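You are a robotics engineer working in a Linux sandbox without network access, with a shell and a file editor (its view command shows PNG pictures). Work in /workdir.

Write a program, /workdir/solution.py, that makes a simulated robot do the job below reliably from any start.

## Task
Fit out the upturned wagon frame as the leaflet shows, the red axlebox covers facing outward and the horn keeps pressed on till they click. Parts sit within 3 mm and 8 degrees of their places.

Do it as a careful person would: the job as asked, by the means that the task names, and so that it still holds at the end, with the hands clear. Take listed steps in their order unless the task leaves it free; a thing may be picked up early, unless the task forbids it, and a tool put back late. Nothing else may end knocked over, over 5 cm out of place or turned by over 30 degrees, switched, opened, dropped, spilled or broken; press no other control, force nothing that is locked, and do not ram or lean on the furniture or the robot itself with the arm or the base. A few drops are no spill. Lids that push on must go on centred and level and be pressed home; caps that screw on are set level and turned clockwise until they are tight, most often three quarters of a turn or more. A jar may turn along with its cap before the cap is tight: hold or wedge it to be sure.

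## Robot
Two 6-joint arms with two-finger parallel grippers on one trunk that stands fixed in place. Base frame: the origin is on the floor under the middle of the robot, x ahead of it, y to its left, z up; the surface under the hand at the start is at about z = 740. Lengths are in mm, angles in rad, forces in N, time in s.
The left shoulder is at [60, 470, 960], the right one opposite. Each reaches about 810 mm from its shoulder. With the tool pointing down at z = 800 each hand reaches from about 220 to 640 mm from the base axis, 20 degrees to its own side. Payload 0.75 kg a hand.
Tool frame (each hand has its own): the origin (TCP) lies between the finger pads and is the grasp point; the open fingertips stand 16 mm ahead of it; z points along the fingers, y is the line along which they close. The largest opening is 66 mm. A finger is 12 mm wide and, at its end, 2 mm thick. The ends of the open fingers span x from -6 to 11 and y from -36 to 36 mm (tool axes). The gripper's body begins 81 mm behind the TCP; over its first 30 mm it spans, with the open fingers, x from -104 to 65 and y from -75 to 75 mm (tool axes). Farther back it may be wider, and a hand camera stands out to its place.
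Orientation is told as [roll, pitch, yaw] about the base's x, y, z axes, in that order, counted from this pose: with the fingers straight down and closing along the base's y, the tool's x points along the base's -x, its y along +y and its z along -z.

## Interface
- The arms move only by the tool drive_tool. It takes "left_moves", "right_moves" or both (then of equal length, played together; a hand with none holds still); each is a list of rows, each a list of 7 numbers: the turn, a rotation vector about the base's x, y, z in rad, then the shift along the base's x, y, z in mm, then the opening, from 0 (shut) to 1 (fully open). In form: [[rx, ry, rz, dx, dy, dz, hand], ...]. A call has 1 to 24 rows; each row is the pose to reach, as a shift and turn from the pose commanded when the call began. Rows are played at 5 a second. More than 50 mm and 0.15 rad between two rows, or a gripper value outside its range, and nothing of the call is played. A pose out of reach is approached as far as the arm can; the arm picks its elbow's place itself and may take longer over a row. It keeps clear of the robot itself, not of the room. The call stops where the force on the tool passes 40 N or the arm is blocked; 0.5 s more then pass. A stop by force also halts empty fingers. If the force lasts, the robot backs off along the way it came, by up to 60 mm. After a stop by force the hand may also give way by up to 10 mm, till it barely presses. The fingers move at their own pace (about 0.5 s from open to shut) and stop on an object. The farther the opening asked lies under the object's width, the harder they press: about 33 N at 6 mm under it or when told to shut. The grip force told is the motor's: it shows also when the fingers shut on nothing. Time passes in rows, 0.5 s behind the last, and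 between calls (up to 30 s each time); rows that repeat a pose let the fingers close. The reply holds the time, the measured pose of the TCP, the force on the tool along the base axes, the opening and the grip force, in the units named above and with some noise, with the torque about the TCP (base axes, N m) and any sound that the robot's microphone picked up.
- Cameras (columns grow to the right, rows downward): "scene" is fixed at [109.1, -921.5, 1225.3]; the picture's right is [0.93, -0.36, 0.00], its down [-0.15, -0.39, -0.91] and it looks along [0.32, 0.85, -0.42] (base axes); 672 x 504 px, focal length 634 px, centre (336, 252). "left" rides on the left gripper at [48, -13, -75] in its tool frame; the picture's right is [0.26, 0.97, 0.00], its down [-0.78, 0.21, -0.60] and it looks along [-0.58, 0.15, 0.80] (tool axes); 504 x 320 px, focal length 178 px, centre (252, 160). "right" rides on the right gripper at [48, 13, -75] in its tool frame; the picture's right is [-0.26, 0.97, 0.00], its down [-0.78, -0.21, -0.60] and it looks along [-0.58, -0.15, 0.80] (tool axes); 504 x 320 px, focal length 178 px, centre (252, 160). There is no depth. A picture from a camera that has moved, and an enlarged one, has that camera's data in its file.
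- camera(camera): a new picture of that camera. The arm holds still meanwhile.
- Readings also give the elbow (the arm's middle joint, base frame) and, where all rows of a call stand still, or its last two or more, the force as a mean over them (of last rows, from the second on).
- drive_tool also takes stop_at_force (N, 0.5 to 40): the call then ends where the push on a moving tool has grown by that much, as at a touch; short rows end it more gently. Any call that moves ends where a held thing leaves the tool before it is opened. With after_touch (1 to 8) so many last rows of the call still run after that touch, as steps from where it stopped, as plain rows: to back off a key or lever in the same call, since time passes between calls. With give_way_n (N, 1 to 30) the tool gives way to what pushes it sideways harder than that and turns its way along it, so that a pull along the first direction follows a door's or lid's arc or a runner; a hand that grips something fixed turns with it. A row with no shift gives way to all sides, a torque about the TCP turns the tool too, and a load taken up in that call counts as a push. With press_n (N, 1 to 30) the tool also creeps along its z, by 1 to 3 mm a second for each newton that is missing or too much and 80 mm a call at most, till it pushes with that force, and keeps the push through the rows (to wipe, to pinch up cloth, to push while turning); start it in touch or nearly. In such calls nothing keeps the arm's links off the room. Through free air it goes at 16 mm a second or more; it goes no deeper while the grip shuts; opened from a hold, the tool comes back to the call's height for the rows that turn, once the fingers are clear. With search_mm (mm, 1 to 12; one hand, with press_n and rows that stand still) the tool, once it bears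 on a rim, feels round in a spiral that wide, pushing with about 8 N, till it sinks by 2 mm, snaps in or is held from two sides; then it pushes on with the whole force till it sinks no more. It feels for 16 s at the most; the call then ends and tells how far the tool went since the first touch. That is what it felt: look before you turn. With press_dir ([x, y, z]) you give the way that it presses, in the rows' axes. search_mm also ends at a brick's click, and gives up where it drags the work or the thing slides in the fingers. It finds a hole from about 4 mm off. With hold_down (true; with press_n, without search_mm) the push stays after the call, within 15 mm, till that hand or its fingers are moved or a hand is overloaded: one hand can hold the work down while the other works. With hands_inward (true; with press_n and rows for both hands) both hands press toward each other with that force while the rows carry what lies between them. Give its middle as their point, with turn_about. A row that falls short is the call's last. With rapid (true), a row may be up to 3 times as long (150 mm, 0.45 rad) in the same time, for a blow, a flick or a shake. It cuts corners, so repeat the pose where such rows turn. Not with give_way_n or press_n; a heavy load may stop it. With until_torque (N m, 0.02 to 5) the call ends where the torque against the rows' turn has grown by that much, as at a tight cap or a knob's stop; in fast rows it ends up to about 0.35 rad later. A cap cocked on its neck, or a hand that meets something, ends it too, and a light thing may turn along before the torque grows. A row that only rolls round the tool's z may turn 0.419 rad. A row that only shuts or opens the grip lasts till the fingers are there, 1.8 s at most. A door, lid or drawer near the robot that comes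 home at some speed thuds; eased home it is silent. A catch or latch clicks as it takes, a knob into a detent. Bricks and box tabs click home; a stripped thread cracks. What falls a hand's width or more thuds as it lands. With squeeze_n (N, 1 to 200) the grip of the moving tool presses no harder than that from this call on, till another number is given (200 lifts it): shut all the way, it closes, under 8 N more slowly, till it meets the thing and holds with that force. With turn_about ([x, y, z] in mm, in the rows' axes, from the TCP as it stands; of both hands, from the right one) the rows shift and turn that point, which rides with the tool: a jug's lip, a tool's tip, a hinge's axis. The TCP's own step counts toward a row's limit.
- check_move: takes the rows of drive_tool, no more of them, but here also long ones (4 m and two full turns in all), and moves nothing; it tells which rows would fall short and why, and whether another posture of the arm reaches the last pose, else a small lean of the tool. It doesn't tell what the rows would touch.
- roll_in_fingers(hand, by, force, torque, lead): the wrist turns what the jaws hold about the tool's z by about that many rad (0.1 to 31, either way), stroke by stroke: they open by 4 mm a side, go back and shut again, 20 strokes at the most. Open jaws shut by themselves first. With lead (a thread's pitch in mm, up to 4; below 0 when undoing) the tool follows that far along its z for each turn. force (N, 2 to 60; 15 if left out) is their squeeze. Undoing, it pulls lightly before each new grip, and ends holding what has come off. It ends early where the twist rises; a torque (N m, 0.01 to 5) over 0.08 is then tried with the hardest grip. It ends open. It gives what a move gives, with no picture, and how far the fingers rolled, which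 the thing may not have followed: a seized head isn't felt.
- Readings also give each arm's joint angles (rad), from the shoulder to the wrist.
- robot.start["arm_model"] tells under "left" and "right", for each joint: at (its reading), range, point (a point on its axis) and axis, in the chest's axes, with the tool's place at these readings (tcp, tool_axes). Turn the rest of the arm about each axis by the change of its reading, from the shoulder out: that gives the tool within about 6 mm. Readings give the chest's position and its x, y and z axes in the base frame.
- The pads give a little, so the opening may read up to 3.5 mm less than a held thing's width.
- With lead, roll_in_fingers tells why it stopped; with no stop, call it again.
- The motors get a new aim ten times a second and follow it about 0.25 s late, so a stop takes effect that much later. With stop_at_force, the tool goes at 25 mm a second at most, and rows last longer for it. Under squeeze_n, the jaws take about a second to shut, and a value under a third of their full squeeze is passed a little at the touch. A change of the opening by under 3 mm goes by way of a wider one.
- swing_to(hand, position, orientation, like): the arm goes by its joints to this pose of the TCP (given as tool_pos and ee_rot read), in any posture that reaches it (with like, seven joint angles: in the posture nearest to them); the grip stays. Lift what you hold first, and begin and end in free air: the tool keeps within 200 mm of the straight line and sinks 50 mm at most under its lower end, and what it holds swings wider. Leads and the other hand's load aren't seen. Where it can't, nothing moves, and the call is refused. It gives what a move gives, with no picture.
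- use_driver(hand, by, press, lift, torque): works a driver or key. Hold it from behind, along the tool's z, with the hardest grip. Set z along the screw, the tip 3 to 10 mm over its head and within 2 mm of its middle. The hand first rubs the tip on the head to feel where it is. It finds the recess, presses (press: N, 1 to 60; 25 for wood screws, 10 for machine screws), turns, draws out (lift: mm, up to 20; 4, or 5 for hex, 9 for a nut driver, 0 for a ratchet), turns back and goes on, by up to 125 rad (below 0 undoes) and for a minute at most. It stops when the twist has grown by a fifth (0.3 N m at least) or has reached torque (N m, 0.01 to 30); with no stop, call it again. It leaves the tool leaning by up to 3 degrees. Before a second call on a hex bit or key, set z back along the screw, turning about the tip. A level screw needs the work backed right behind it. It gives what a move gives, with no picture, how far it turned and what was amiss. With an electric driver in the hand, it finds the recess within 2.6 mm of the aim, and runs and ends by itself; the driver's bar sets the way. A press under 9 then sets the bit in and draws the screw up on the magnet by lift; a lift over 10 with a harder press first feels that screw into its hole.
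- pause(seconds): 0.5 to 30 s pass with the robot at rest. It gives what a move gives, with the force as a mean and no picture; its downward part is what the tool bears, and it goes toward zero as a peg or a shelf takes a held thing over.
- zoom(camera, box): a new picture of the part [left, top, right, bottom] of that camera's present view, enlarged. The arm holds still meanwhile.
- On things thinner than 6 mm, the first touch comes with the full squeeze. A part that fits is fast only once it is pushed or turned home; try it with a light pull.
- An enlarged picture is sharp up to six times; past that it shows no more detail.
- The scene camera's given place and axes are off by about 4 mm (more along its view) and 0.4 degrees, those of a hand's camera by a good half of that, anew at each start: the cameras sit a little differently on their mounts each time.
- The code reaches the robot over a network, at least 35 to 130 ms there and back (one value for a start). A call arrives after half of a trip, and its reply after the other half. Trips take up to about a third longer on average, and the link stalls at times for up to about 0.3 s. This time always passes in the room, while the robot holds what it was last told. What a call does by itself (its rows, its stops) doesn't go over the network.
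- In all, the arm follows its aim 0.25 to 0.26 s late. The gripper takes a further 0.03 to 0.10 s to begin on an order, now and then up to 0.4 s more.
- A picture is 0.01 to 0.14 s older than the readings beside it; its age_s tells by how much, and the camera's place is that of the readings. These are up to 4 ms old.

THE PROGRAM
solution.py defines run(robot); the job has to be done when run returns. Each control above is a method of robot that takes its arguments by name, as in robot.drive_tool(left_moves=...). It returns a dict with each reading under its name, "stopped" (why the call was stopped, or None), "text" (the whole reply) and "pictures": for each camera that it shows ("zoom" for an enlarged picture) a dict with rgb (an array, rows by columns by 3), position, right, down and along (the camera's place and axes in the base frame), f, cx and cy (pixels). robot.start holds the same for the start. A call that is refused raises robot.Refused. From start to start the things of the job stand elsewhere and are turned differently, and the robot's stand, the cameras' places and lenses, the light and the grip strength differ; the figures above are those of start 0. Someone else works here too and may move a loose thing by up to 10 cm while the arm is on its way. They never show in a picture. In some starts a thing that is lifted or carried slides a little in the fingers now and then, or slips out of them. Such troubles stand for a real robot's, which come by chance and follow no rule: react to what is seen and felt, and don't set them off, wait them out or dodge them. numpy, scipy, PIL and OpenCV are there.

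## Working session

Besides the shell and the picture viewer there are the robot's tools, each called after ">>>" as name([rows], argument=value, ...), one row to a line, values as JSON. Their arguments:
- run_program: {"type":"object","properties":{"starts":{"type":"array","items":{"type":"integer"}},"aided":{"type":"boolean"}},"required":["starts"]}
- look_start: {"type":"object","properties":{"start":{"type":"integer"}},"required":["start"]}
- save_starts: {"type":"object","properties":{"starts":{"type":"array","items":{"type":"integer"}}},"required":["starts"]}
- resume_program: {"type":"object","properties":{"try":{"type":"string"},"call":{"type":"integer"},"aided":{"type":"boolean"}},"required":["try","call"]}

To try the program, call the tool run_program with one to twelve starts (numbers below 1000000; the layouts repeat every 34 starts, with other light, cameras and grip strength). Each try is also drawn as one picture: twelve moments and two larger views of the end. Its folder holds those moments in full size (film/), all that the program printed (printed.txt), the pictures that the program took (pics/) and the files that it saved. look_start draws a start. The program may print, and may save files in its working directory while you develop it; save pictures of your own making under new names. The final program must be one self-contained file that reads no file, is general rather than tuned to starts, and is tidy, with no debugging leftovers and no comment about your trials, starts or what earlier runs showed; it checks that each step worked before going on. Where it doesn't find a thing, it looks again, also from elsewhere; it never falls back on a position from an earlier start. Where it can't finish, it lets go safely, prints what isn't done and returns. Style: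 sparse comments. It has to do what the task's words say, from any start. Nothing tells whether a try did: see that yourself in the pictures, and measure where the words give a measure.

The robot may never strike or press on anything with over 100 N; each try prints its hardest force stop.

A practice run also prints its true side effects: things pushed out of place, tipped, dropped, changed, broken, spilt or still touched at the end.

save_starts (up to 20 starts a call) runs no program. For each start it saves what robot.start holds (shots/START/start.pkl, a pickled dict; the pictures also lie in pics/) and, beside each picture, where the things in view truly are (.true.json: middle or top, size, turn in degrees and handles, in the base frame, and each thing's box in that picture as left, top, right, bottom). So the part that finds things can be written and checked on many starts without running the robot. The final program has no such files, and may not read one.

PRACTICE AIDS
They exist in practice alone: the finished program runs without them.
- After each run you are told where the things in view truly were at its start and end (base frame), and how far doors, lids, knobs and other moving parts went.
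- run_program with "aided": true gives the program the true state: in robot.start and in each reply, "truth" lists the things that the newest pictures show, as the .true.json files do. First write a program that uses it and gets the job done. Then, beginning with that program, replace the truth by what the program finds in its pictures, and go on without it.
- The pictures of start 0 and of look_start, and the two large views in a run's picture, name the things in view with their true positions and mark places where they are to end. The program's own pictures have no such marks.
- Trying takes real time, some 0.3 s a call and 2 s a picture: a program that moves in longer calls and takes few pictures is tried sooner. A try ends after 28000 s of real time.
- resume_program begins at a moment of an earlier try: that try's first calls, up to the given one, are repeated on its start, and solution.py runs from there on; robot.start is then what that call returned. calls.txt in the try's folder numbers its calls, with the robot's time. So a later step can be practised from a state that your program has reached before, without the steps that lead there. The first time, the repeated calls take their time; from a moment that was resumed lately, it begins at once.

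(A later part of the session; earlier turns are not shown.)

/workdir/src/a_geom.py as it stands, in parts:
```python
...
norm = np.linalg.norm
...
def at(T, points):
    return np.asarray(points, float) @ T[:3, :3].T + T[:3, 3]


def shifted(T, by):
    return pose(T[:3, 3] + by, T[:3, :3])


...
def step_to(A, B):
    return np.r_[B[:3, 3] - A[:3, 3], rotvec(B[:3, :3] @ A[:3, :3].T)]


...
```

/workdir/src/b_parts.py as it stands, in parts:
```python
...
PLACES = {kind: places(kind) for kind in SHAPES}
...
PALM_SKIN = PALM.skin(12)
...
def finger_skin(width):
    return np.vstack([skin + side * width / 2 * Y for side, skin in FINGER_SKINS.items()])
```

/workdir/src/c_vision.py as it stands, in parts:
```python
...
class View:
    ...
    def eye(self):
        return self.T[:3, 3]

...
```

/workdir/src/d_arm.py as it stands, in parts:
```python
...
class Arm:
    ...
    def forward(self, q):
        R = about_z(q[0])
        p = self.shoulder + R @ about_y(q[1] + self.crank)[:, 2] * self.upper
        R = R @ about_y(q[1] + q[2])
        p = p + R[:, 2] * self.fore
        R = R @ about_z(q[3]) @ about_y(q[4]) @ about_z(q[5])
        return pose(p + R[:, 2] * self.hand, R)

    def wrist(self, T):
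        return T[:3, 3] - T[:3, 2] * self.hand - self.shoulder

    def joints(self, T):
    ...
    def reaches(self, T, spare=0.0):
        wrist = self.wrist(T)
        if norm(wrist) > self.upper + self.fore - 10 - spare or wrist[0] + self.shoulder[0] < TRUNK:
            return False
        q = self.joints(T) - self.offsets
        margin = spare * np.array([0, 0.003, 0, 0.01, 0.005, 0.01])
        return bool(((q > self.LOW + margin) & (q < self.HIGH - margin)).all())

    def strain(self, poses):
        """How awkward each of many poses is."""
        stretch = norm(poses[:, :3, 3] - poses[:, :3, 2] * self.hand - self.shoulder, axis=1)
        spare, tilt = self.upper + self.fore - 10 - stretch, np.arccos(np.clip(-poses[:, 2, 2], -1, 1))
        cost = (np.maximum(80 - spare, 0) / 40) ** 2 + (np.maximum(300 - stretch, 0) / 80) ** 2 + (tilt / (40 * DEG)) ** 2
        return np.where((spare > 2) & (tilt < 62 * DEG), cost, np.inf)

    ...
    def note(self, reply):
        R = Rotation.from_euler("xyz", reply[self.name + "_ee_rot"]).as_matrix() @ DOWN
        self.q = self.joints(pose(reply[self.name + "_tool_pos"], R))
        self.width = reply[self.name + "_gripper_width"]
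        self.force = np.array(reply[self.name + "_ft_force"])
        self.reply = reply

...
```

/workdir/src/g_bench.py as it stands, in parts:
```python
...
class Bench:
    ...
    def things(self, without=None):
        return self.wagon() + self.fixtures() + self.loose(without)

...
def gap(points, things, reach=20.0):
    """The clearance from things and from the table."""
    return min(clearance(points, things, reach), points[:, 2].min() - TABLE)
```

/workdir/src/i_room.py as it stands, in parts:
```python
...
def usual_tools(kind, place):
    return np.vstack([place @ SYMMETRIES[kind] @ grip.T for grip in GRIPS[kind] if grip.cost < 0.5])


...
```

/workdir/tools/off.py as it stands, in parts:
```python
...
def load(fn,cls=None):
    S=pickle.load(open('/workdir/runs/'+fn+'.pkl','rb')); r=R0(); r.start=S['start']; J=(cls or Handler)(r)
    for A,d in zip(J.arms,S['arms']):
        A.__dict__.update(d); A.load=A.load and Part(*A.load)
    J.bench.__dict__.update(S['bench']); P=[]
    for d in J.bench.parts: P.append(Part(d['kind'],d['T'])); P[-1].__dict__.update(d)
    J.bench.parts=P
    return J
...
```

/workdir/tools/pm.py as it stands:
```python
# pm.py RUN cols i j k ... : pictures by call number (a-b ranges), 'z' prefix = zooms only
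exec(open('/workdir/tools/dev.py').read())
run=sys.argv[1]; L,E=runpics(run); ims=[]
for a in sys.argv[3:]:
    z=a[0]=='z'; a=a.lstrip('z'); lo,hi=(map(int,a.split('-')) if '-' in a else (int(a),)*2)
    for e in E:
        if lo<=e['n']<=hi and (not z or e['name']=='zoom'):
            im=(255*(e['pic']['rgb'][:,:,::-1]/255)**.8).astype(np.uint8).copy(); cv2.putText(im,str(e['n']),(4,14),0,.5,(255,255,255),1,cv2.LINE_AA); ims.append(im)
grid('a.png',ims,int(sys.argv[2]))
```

```bash
cd /workdir; cat runs/028_start9/trace.txt | grep -v "in hand\|at pick\|width" | cut -c1-110 | head -260
```

```text
190 217s tow 2 -1 [418.6 22.9 740.0] 84.40
193 222s frame 0.90 [0.3 0.7 -0.3] [-0.1 0.0 -0.2]
198 228s glided [-0.3 -0.6 -0.5] 480.48
203 236s towed [-17.7 20.7 2.5] [-6.9 -17.9 4.3] 12.00
204 237s towed [-9.7 10.9 2.4] [-5.6 -17.2 3.4] 12.00
205 239s towed [-2.7 2.0 2.2] [-5.6 -18.9 3.3] 12.00
210 245s find frame 0.86 733 [12.4 -5.3 0.5] [0.0 -0.0 -5.2]
210 245s saved S1
210 245s tow 1 1 [498.5 -20.1 740.0] 50.74
214 255s frame 0.87 [0.1 0.2 -0.3] [0.2 -0.1 0.3]
219 260s glided [-0.8 -0.1 0.3] 432.67
224 270s towed [3.2 -2.0 2.9] [-19.4 14.1 6.2] 12.00
225 270s towed [0.2 0.4 2.8] [-20.0 15.8 6.5] 12.00
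226 271s towed [-0.4 1.0 2.8] [-20.6 16.5 7.1] 12.00
231 277s find frame 0.89 884 [-3.1 0.1 1.3] [0.1 -0.0 -0.7]
231 277s saved S2
231 277s plan buffer 3 inf None None None
231 277s regrasp 0.88 [394.4 240.0 761.9] [401.0 141.0 763.0]
234 282s before pick buffer 0.83 [0.0 -0.8 -0.3] -0.70
239 287s glided [-0.7 0.1 0.2] 412.15
253 304s glided [-0.0 0.2 -0.4] 473.89
254 305s press [-0.2 0.0 2.9] 0.30 3.50 
255 306s press [-0.0 0.7 -0.2] 0.24 5.00 
256 306s press [0.1 -0.4 -0.2] 3.18 7.60 
259 310s saved S3
263 313s inspect buffer 0.78 [400.1 139.6 752.4] 89.97
263 313s plan buffer 3 13.02 right [400.1 139.6 751.8] [37.9 32.1]
263 313s regrasp 0.57 [400.1 139.6 751.8] [401.0 141.0 763.0]
266 317s before pick buffer 0.79 [0.2 1.0 -0.3] 0.55
271 323s glided [0.0 0.1 -0.8] 475.00
285 336s glided [-0.4 -0.1 -0.9] 473.86
286 337s press [-0.2 0.6 2.1] -0.00 3.20 
287 338s press [-0.3 1.3 -0.4] 0.52 6.40 
288 338s press [-0.3 0.8 -0.5] 3.39 10.10 
291 342s saved S4
295 345s inspect buffer 0.78 [402.5 137.5 751.6] 90.18
295 345s plan buffer 3 12.70 right [402.5 137.5 751.8] [37.7 32.1]
295 345s regrasp 0.58 [402.5 137.5 751.8] [401.0 141.0 763.0]
300 356s before pick buffer 0.77 [1.2 1.3 0.4] -0.29
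305 362s glided [1.2 -0.6 2.0] 579.72
314 373s frame 0.78 [1.1 0.4 0.1] [-0.1 0.1 -0.6]
319 378s glided [0.0 0.9 -0.4] 386.99
324 384s glided [0.1 -0.5 -0.0] 386.99
326 384s frame 0.79 [-0.2 0.6 0.1] [-0.0 0.1 0.3]
326 384s lined up [17.8 0.5 -0.2] [0.1 -0.5 -0.2]
327 385s press [-14.8 0.2 0.3] 0.11 7.34 
328 386s press [-13.0 -0.1 -0.2] 1.32 8.14 
329 387s press [-8.6 -0.6 -0.3] -0.16 7.33 
330 388s press [-6.1 -0.5 -0.3] 0.39 7.96 
331 388s press [-3.9 -0.4 -0.3] 1.16 7.91 
332 389s press [-1.3 -0.6 -0.3] 1.59 7.88 
333 390s press [-0.1 -0.6 -0.9] 3.37 16.14 
336 391s frame 0.80 [0.0 0.2 0.1] [0.1 0.1 0.1]
336 391s seated [0.2 0.3 1.0]
341 395s frame 0.83 [-0.1 0.1 -0.2] [0.3 0.1 0.2]
341 395s verify buffer 3 0.78 [1.6 -0.3 0.6] [-2.7 2.2 0.2]
341 395s saved S5
341 395s plan buffer 1 4.95 left [393.6 334.3 762.0] [7.6 36.8]
345 405s before pick buffer 0.84 [-0.1 0.2 -0.5] -0.35
350 410s glided [0.1 -0.1 0.2] 352.30
359 420s frame 0.75 [1.0 -1.2 -0.2] [0.1 -0.6 0.0]
364 426s glided [-0.4 0.5 -0.3] 579.72
366 426s frame 0.79 [-0.3 -0.5 0.7] [0.1 -0.1 0.1]
366 426s lined up [-17.6 -0.7 0.3] [0.0 0.6 0.2]
367 427s press [14.6 0.2 0.4] 0.02 1.57 
368 428s press [13.6 0.1 0.6] 2.00 1.33 
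369 429s press [13.7 -0.5 1.0] 5.14 5.90 
370 430s press [7.7 -0.0 0.5] 2.14 3.77 
371 430s press [5.0 0.0 0.3] 2.44 1.07 
372 431s press [4.9 -0.1 0.4] 5.34 3.28 
373 432s press [4.0 0.1 0.5] 7.48 3.04 
374 433s press [2.9 -0.3 0.4] 9.33 4.17 
375 434s press [0.8 -0.6 0.3] 10.26 4.84 
378 435s frame 0.95 [-0.1 0.7 0.8] [0.3 -0.2 -0.1]
378 435s seated [-0.9 0.3 0.0]
383 439s frame 0.94 [0.1 -0.2 0.6] [0.3 -0.1 0.0]
383 439s verify buffer 1 0.81 [-1.3 0.2 1.8] [3.7 -3.1 0.1]
383 439s saved S6
383 439s plan buffer 2 2.09 left [452.0 341.9 762.0] [1.5 36.0]
386 446s before pick buffer 0.77 [-0.4 0.4 -0.7] -0.17
391 452s glided [0.6 -0.1 0.5] 409.09
400 462s frame 0.86 [0.1 0.2 2.2] [0.6 -0.4 0.0]
405 468s glided [-0.3 -0.3 0.4] 546.91
407 468s frame 0.80 [-0.7 0.2 0.4] [-0.1 -0.2 0.1]
407 468s lined up [16.9 0.2 -1.2] [-0.0 1.3 -0.2]
412 473s glided [0.6 0.3 0.7] 546.34
414 473s frame 0.86 [0.1 -0.0 0.2] [-0.0 -0.3 -0.0]
414 473s lined up [17.5 0.5 -0.9] [-0.0 0.5 -0.0]
415 474s press [-15.2 0.2 0.8] 0.65 10.46 
416 475s press [-12.1 0.1 -0.1] 0.52 9.18 
417 476s press [-8.3 0.1 -0.4] -0.33 10.19 
418 477s press [-7.8 0.9 0.4] 2.22 11.33 
419 478s press [-4.1 0.8 0.8] 1.56 9.24 
420 479s press [-3.4 1.4 0.9] 3.79 9.43 
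421 479s press [-2.1 1.2 0.9] 5.48 10.60 
422 480s press [-1.9 1.3 0.9] 8.28 10.27 
423 481s press [-1.7 1.4 0.9] 11.16 9.96 
426 482s frame 0.87 [-0.2 1.1 -0.0] [-0.1 -0.3 -0.3]
426 482s seated [2.0 -0.7 -1.0]
431 486s frame 0.86 [0.0 -0.6 0.2] [-0.1 -0.3 -0.1]
431 486s verify buffer 2 0.68 [0.7 -0.6 0.1] [-0.5 0.4 1.3]
431 486s saved S7
431 486s plan buffer 0 0.95 left [452.6 246.0 761.7] [2.0 18.0]
433 491s before pick buffer 0.81 [-0.1 1.1 -0.2] -0.08
438 496s glided [0.2 0.2 -0.8] 461.81
448 508s frame 0.87 [-0.4 0.0 -0.1] [-0.2 0.9 0.1]
453 514s glided [-0.1 -0.2 -0.1] 544.12
455 514s frame 0.74 [0.5 -0.3 0.4] [0.1 -0.2 -0.1]
455 514s lined up [-16.8 -0.7 1.9] [0.0 0.3 -0.3]
460 520s glided [-0.1 0.0 -0.5] 546.80
462 520s frame 0.82 [0.1 0.4 0.2] [0.1 -0.2 0.0]
462 520s lined up [-17.4 0.0 0.8] [0.0 -0.4 0.1]
463 521s press [14.6 -0.5 -0.4] 0.14 1.96 
464 522s press [13.9 -0.3 1.0] 2.39 2.55 
465 522s press [12.9 -0.1 0.3] 4.46 3.11 
466 523s press [9.3 -0.2 0.2] 3.85 1.13 
467 524s press [4.8 0.3 0.0] 2.31 2.38 
468 525s press [3.3 0.5 -0.1] 3.83 1.81 
469 526s press [0.7 0.4 0.1] 4.16 1.99 
472 526s frame 0.87 [-0.0 0.3 -0.2] [0.2 -0.4 -0.1]
472 526s seated [-1.0 -0.3 0.3]
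477 531s frame 0.86 [-0.1 -0.1 0.3] [0.1 -0.2 -0.0]
477 531s verify buffer 0 0.79 [-1.3 0.0 1.5] [3.6 -3.0 0.2]
477 531s saved S8
477 531s tow 2 -1 [498.3 -57.2 740.0] 58.85
481 541s frame 0.89 [0.2 0.2 -0.0] [0.0 0.2 -0.4]
486 546s glided [-0.3 -0.5 0.3] 509.92
491 552s towed [7.8 -10.9 2.7] [11.0 16.1 -6.3] 12.00
492 554s towed [2.2 -1.5 2.5] [7.6 12.7 -8.3] 12.00
493 555s towed [-1.2 2.8 2.5] [8.6 11.1 -11.6] 12.00
498 561s find frame 0.87 694 [-3.2 1.4 0.4] [0.0 -0.0 2.6]
498 561s saved S9
498 561s tow 1 1 [413.7 -66.9 740.0] 89.54
503 576s frame 0.92 [-0.2 1.0 0.2] [0.1 -0.2 0.2]
508 581s glided [0.6 0.8 0.6] 543.51
513 590s towed [-8.4 -13.7 7.1] [10.1 -10.0 -12.8] 12.00
514 592s towed [-1.8 -9.9 5.9] [-4.3 16.1 -5.7] 12.00
515 593s towed [-0.5 0.1 1.8] [-6.5 18.6 -2.8] 12.00
521 604s find frame 0.89 783 [7.6 2.1 -0.4] [0.0 -0.1 3.0]
521 604s saved S10
521 604s tow 1 -1 [414.4 -69.5 740.0] 89.83
524 613s frame 0.90 [0.1 0.3 -0.0] [-0.2 0.1 -0.3]
529 618s glided [0.2 -0.2 -0.0] 454.92
534 623s towed [-0.4 -0.6 2.6] [14.5 11.3 -11.0] 12.00
535 624s towed [-0.1 -0.5 2.6] [13.3 11.8 -11.3] 12.00
536 625s towed [0.1 -0.5 2.6] [13.8 11.2 -11.8] 12.00
541 631s find frame 0.85 802 [0.8 0.6 -0.1] [-0.0 -0.0 -0.2]
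541 631s saved S11
541 631s plan cylinder 0 0.17 right [618.3 -451.1 766.1] [8.8 9.0]
545 641s before pick cylinder 0.72 [-0.3 0.4 -1.1] -0.09
550 647s glided [-0.9 0.4 1.2] 524.37
559 657s frame 0.86 [-0.2 0.8 -0.0] [0.2 0.2 -0.1]
564 663s glided [-0.9 0.7 0.0] 509.25
569 668s glided [-0.7 -0.2 0.3] 509.25
571 668s frame 0.88 [0.2 -0.2 0.3] [0.1 0.2 0.1]
571 668s lined up [0.3 -0.4 -11.0] [-0.4 -0.1 0.0]
572 669s press [-0.1 0.2 9.1] 1.12 2.90 
573 670s press [-0.4 0.4 6.5] 1.52 2.60 
574 670s press [-0.9 0.5 2.6] 0.54 3.00 
575 671s press [-0.7 0.2 0.1] 1.07 4.80 
576 672s press [-0.6 0.0 -0.0] 3.96 9.50 
579 673s frame 0.87 [-0.0 0.1 0.3] [0.1 0.1 0.0]
579 673s seated [0.7 -0.1 0.5]
584 677s frame 0.84 [0.0 -0.1 0.5] [0.1 0.0 -0.0]
584 677s verify cylinder 0 0.67 [0.1 0.1 -0.7] [0.1 -0.4 -0.0]
584 677s saved S12
584 677s plan spring 1 1.98 right [378.8 -356.9 758.8] [26.0 27.0]
586 681s before pick spring 0.93 [0.7 0.7 0.9] 0.99
591 687s glided [-0.1 -0.2 0.1] 412.18
```

```bash
cd /workdir; cat tools/steps.py; tail -4 runs/028_start9/trace.txt; python - <<'EOF'
import pickle,numpy as np
np.set_printoptions(precision=2,suppress=True,linewidth=200)
L=pickle.load(open('runs/028_start9/log.pkl','rb'))
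for l in L:
    if (412<=l['n']<=424 or 366<=l['n']<=376) and l['name']=='drive_tool':
        r=l['rep']; print(l['n'],np.array(l['args']['left_moves'])[-1,3:6],r['left_tool_pos'],r['left_ee_rot'],r['left_ft_force'],r['left_ft_torque'],r['left_joint angles'])
EOF
```

```text
# steps.py RUN STATE arm a b : tool positions (radial,tangential,z) relative to call b
exec(open('/workdir/tools/dev.py').read())
run,st,arm=sys.argv[1:4]; a,b=map(int,sys.argv[4:6])
L=pickle.load(open(f'runs/{run}/log.pkl','rb')); S=pickle.load(open(f'runs/{st}.pkl','rb'))
A=Arm.__new__(Arm); A.__dict__.update(S['arms'][arm=='right']); out=[]
for l in L:
    if a<=l['n']<=b:
        if 'q' in l: A.q=l['q']
        else: A.note(l['last'])
        out.append((l,A.T,A.q.copy()))
T0=out[-1][1]; R=about_z(heading(A.wrist(T0))); print('wrist',A.wrist(T0)@R)
for l,T,q in out:
    m=l['args'].get(arm+'_moves'); s=step_to(T0,T)
    print(l['n'],l['name'][:4],(s[:3]@R).round(1),(s[3:]@R/DEG).round(1),((q-out[-1][2])*1e3).round().astype(int),*((len(m),(np.array(m[-1][3:6])@R).round(1)) if m else ()))
591 687s glided [-0.1 -0.2 0.1] 412.18
594 690s at pick [-0.5 -0.0 -0.1] [0.0 0.2 0.0]
595 691s width 10.60 11.50 25.50
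597 692s in hand 0.24 [-0.2 -0.1 -0.1] [0.1 0.1 -0.0]
367 [-1.71 -2.48  0.09] [632.0, 67.4, 773.2] [-0.66, 0.044, 0.768] [7.6, -4.3, -7.4] [-0.03, 0.1, 0.01] [0.562, 1.147, 0.0, 0.761, 0.318, 0.62, 1.141]
368 [-1.85 -2.37 -0.18] [631.4, 66.5, 773.4] [-0.66, 0.042, 0.768] [8.3, -5.2, -7.2] [0.01, 0.14, -0.03] [0.564, 1.145, 0.0, 0.759, 0.312, 0.62, 1.148]
369 [-1.88 -2.34 -0.24] [631.9, 66.2, 773.9] [-0.665, 0.04, 0.772] [23.8, -12.2, -10.0] [0.03, 0.21, -0.04] [0.565, 1.143, 0.0, 0.764, 0.309, 0.609, 1.152]
370 [-2.06 -2.18 -0.41] [627.6, 61.8, 773.4] [-0.665, 0.038, 0.768] [23.1, -14.4, -9.5] [0.11, 0.14, -0.06] [0.576, 1.138, 0.0, 0.778, 0.305, 0.6, 1.157]
371 [-1.93 -2.3  -0.18] [625.8, 59.7, 773.3] [-0.665, 0.04, 0.77] [6.7, -4.2, -7.5] [-0.08, -0.13, 0.07] [0.579, 1.136, 0.0, 0.78, 0.3, 0.599, 1.168]
372 [-1.92 -2.31 -0.13] [625.8, 59.5, 773.4] [-0.663, 0.038, 0.77] [12.3, -6.0, -9.2] [0.08, 0.03, 0.0] [0.581, 1.136, 0.0, 0.78, 0.297, 0.6, 1.171]
373 [-1.95 -2.28 -0.17] [625.1, 58.9, 773.5] [-0.661, 0.038, 0.771] [13.6, -7.4, -8.4] [0.02, 0.06, -0.02] [0.583, 1.136, 0.0, 0.778, 0.29, 0.6, 1.18]
374 [-1.9  -2.32 -0.2 ] [624.6, 57.7, 773.4] [-0.661, 0.035, 0.771] [15.0, -7.1, -7.8] [0.09, 0.19, -0.07] [0.585, 1.136, 0.0, 0.778, 0.284, 0.6, 1.183]
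375 [-2.01 -2.23 -0.14] [623.4, 55.9, 773.4] [-0.665, 0.037, 0.777] [23.1, -13.0, -9.8] [0.07, 0.2, -0.05] [0.59, 1.134, 0.0, 0.785, 0.281, 0.592, 1.194]
376 [ 5.94  7.1  -0.  ] [623.0, 56.4, 773.7] [-0.663, 0.037, 0.768] [6.9, -4.9, -9.5] [0.04, -0.3, 0.05] [0.588, 1.133, 0.0, 0.787, 0.291, 0.593, 1.176]
412 [1.26 1.54 0.58] [348.6, -125.0, 772.8] [0.665, 0.012, -2.356] [6.1, -18.3, -8.9] [0.22, -0.06, 0.07] [1.197, 0.993, 0.0, 1.079, -0.546, 0.515, -0.761]
415 [ 1.78  2.42 -0.35] [349.4, -122.6, 772.6] [0.665, 0.01, -2.358] [6.2, -18.8, -8.2] [0.18, 0.11, 0.12] [1.192, 0.986, 0.0, 1.094, -0.548, 0.504, -0.761]
416 [ 1.98  2.25 -0.32] [351.5, -120.3, 771.7] [0.665, 0.009, -2.356] [6.4, -17.3, -8.7] [0.19, 0.11, 0.16] [1.187, 0.983, 0.0, 1.105, -0.55, 0.496, -0.759]
417 [1.95 2.28 0.03] [354.0, -117.4, 771.4] [0.665, 0.011, -2.356] [6.5, -18.7, -8.2] [0.15, 0.05, 0.1] [1.182, 0.977, 0.0, 1.115, -0.552, 0.489, -0.761]
418 [1.94 2.29 0.14] [353.5, -116.5, 772.2] [0.669, 0.011, -2.363] [8.8, -22.1, -10.4] [0.05, 0.13, 0.02] [1.18, 0.969, 0.0, 1.131, -0.557, 0.476, -0.763]
419 [ 2.21  2.07 -0.17] [356.0, -113.8, 772.6] [0.669, 0.011, -2.363] [5.7, -16.8, -8.6] [-0.12, -0.07, -0.1] [1.175, 0.965, 0.0, 1.14, -0.559, 0.471, -0.764]
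420 [ 2.17  2.1  -0.33] [356.0, -112.8, 772.7] [0.67, 0.01, -2.368] [7.2, -18.3, -9.1] [0.13, 0.0, -0.05] [1.173, 0.958, 0.0, 1.152, -0.559, 0.461, -0.768]
421 [ 2.36  1.94 -0.36] [357.1, -111.9, 772.7] [0.668, 0.007, -2.367] [6.7, -19.4, -10.3] [0.2, -0.05, 0.02] [1.169, 0.958, 0.0, 1.154, -0.552, 0.459, -0.775]
422 [ 2.3   1.99 -0.35] [357.2, -111.7, 772.8] [0.669, 0.005, -2.37] [5.9, -18.3, -8.8] [0.21, -0.02, 0.06] [1.168, 0.956, 0.0, 1.157, -0.546, 0.456, -0.78]
423 [ 2.31  1.98 -0.37] [357.2, -111.5, 772.8] [0.669, 0.003, -2.372] [5.9, -17.9, -9.0] [0.2, -0.06, 0.11] [1.168, 0.955, 0.0, 1.159, -0.543, 0.452, -0.784]
424 [-6.51 -7.8   0.  ] [357.3, -110.7, 773.0] [0.661, 0.004, -2.36] [-4.0, 11.1, -4.8] [-0.26, 0.02, -0.19] [1.168, 0.955, 0.0, 1.155, -0.539, 0.466, -0.777]
```

```bash
cd /workdir; python tools/pm.py 028_start9 3 z414 z426 z431 z586-600
```

```text
(no output)
```

View /workdir/tmp/a.png

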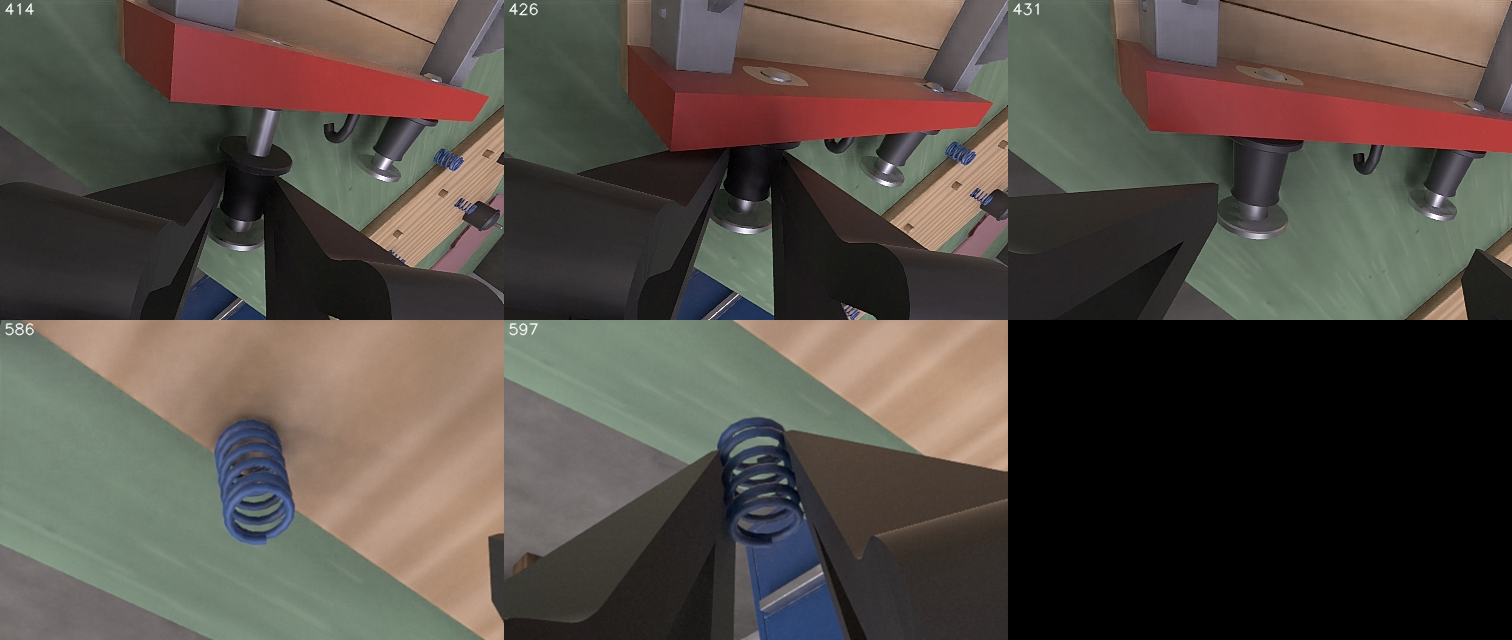

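```bash
cd /workdir; cat > tools/kp.py <<'EOF'
exec(open('/workdir/tools/off.py').read())
J=load('023_start9/S'); D=[]
def jac(A,q): 
    T=A.forward(q); return np.array([step_to(T,A.forward(q+1e-5*e))/1e-5 for e in np.eye(6)])
for run in('025','026','027','028'):
    L=pickle.load(open(f'runs/{run}_start9/log.pkl','rb'))
    for A in J.arms:
        prev=None
        for l in L:
            if l['name']!='drive_tool': continue
            m=l['args'].get(A.name+'_moves')
            if not m: continue
            A.note(l['rep']); q=A.q.copy(); w=np.r_[A.force/1000,l['rep'][A.name+'_ft_torque']]; tau=-jac(A,q)@w
            if prev is not None and norm(m[-1][3:6])<20 and norm(m[-1][:3])<1e-4 and norm(m[-1][3:6])>1:
                da=A.joints(shifted(A.forward(prev[0]),np.array(m[-1][3:6])))-prev[0]
                D.append((da-(q-prev[0]),tau-prev[1]))
            prev=q,tau
D=np.array(D)
for i in range(6):
    x,y=D[:,0,i],D[:,1,i]; k=abs(x)>np.quantile(abs(x),.8)
    print(i,'kp %.0f %.0f'%(x[k]@y[k]/(x[k]@x[k]),y[k]@y[k]/(x[k]@y[k])),'corr %.2f'%np.corrcoef(x[k],y[k])[0,1],'sd %.4f %.2f'%(x[k].std(),y[k].std()))
EOF
OMP_NUM_THREADS=1 python tools/kp.py
cat > tools/b2.py <<'EOF'
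exec(open('/workdir/tools/off.py').read())
J=load('028_start9/S2',Fitter); B=J.bench; A=J.arms[0]
P=B.frame@usual_tools('buffer',PLACES['buffer'][3]); c=A.strain(P)
for i in np.argsort(c)[:10]:
    T=P[i]; print(c[i].round(1),A.wrist(T)+A.shoulder,A.joints(T),A.reaches(T,3),A.reaches(shifted(T,40*Z)),gap(at(T,PALM_SKIN),B.things(),8),gap(at(T,finger_skin(30)),B.things(),4))
EOF
OMP_NUM_THREADS=1 python tools/b2.py
```

```text
0 kp 122 286 corr 0.65 sd 0.0045 0.83
1 kp 37 1232 corr 0.19 sd 0.0047 1.04
2 kp 157 369 corr 0.65 sd 0.0068 1.73
3 kp 11 132 corr 0.30 sd 0.0055 0.21
4 kp 42 846 corr 0.22 sd 0.0059 1.10
5 kp 3 16 corr 0.46 sd 0.0088 0.06
3.4 [322.67 -13.97 864.1 ] [-1.07  1.15  0.99  1.8   0.19  2.72] False False -5 -5
3.5 [331.77 -21.6  882.38] [-1.07  1.16  0.92  0.89  0.21 -2.67] False False -5 -5
3.5 [317.72 -18.61 864.58] [-1.09  1.16  0.97  1.74  0.2  -0.37] False False -3.3156294884555564 -5
3.6 [326.86 -26.27 882.94] [-1.08  1.16  0.9   0.88  0.22  0.48] False False -2 -5
3.9 [342.28 -30.4  899.32] [-1.06  1.18  0.81  0.39  0.34 -2.18] False True -2 -5
3.9 [302.18 -35.03 865.37] [-1.12  1.19  0.91  1.47  0.37  3.03] False False -5 -5
4.0 [337.42 -35.11 899.95] [-1.07  1.18  0.79  0.4   0.36  0.94] False True -1 -5
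4.1 [311.39 -42.74 883.87] [-1.11  1.2   0.83  1.01  0.4  -2.8 ] False True -5 -5
4.1 [297.82 -40.24 865.37] [-1.13  1.2   0.88  1.43  0.38 -0.08] False True -3 -5
4.3 [307.03 -47.95 883.87] [-1.13  1.21  0.8   0.98  0.42  0.37] False True -3 -5
```

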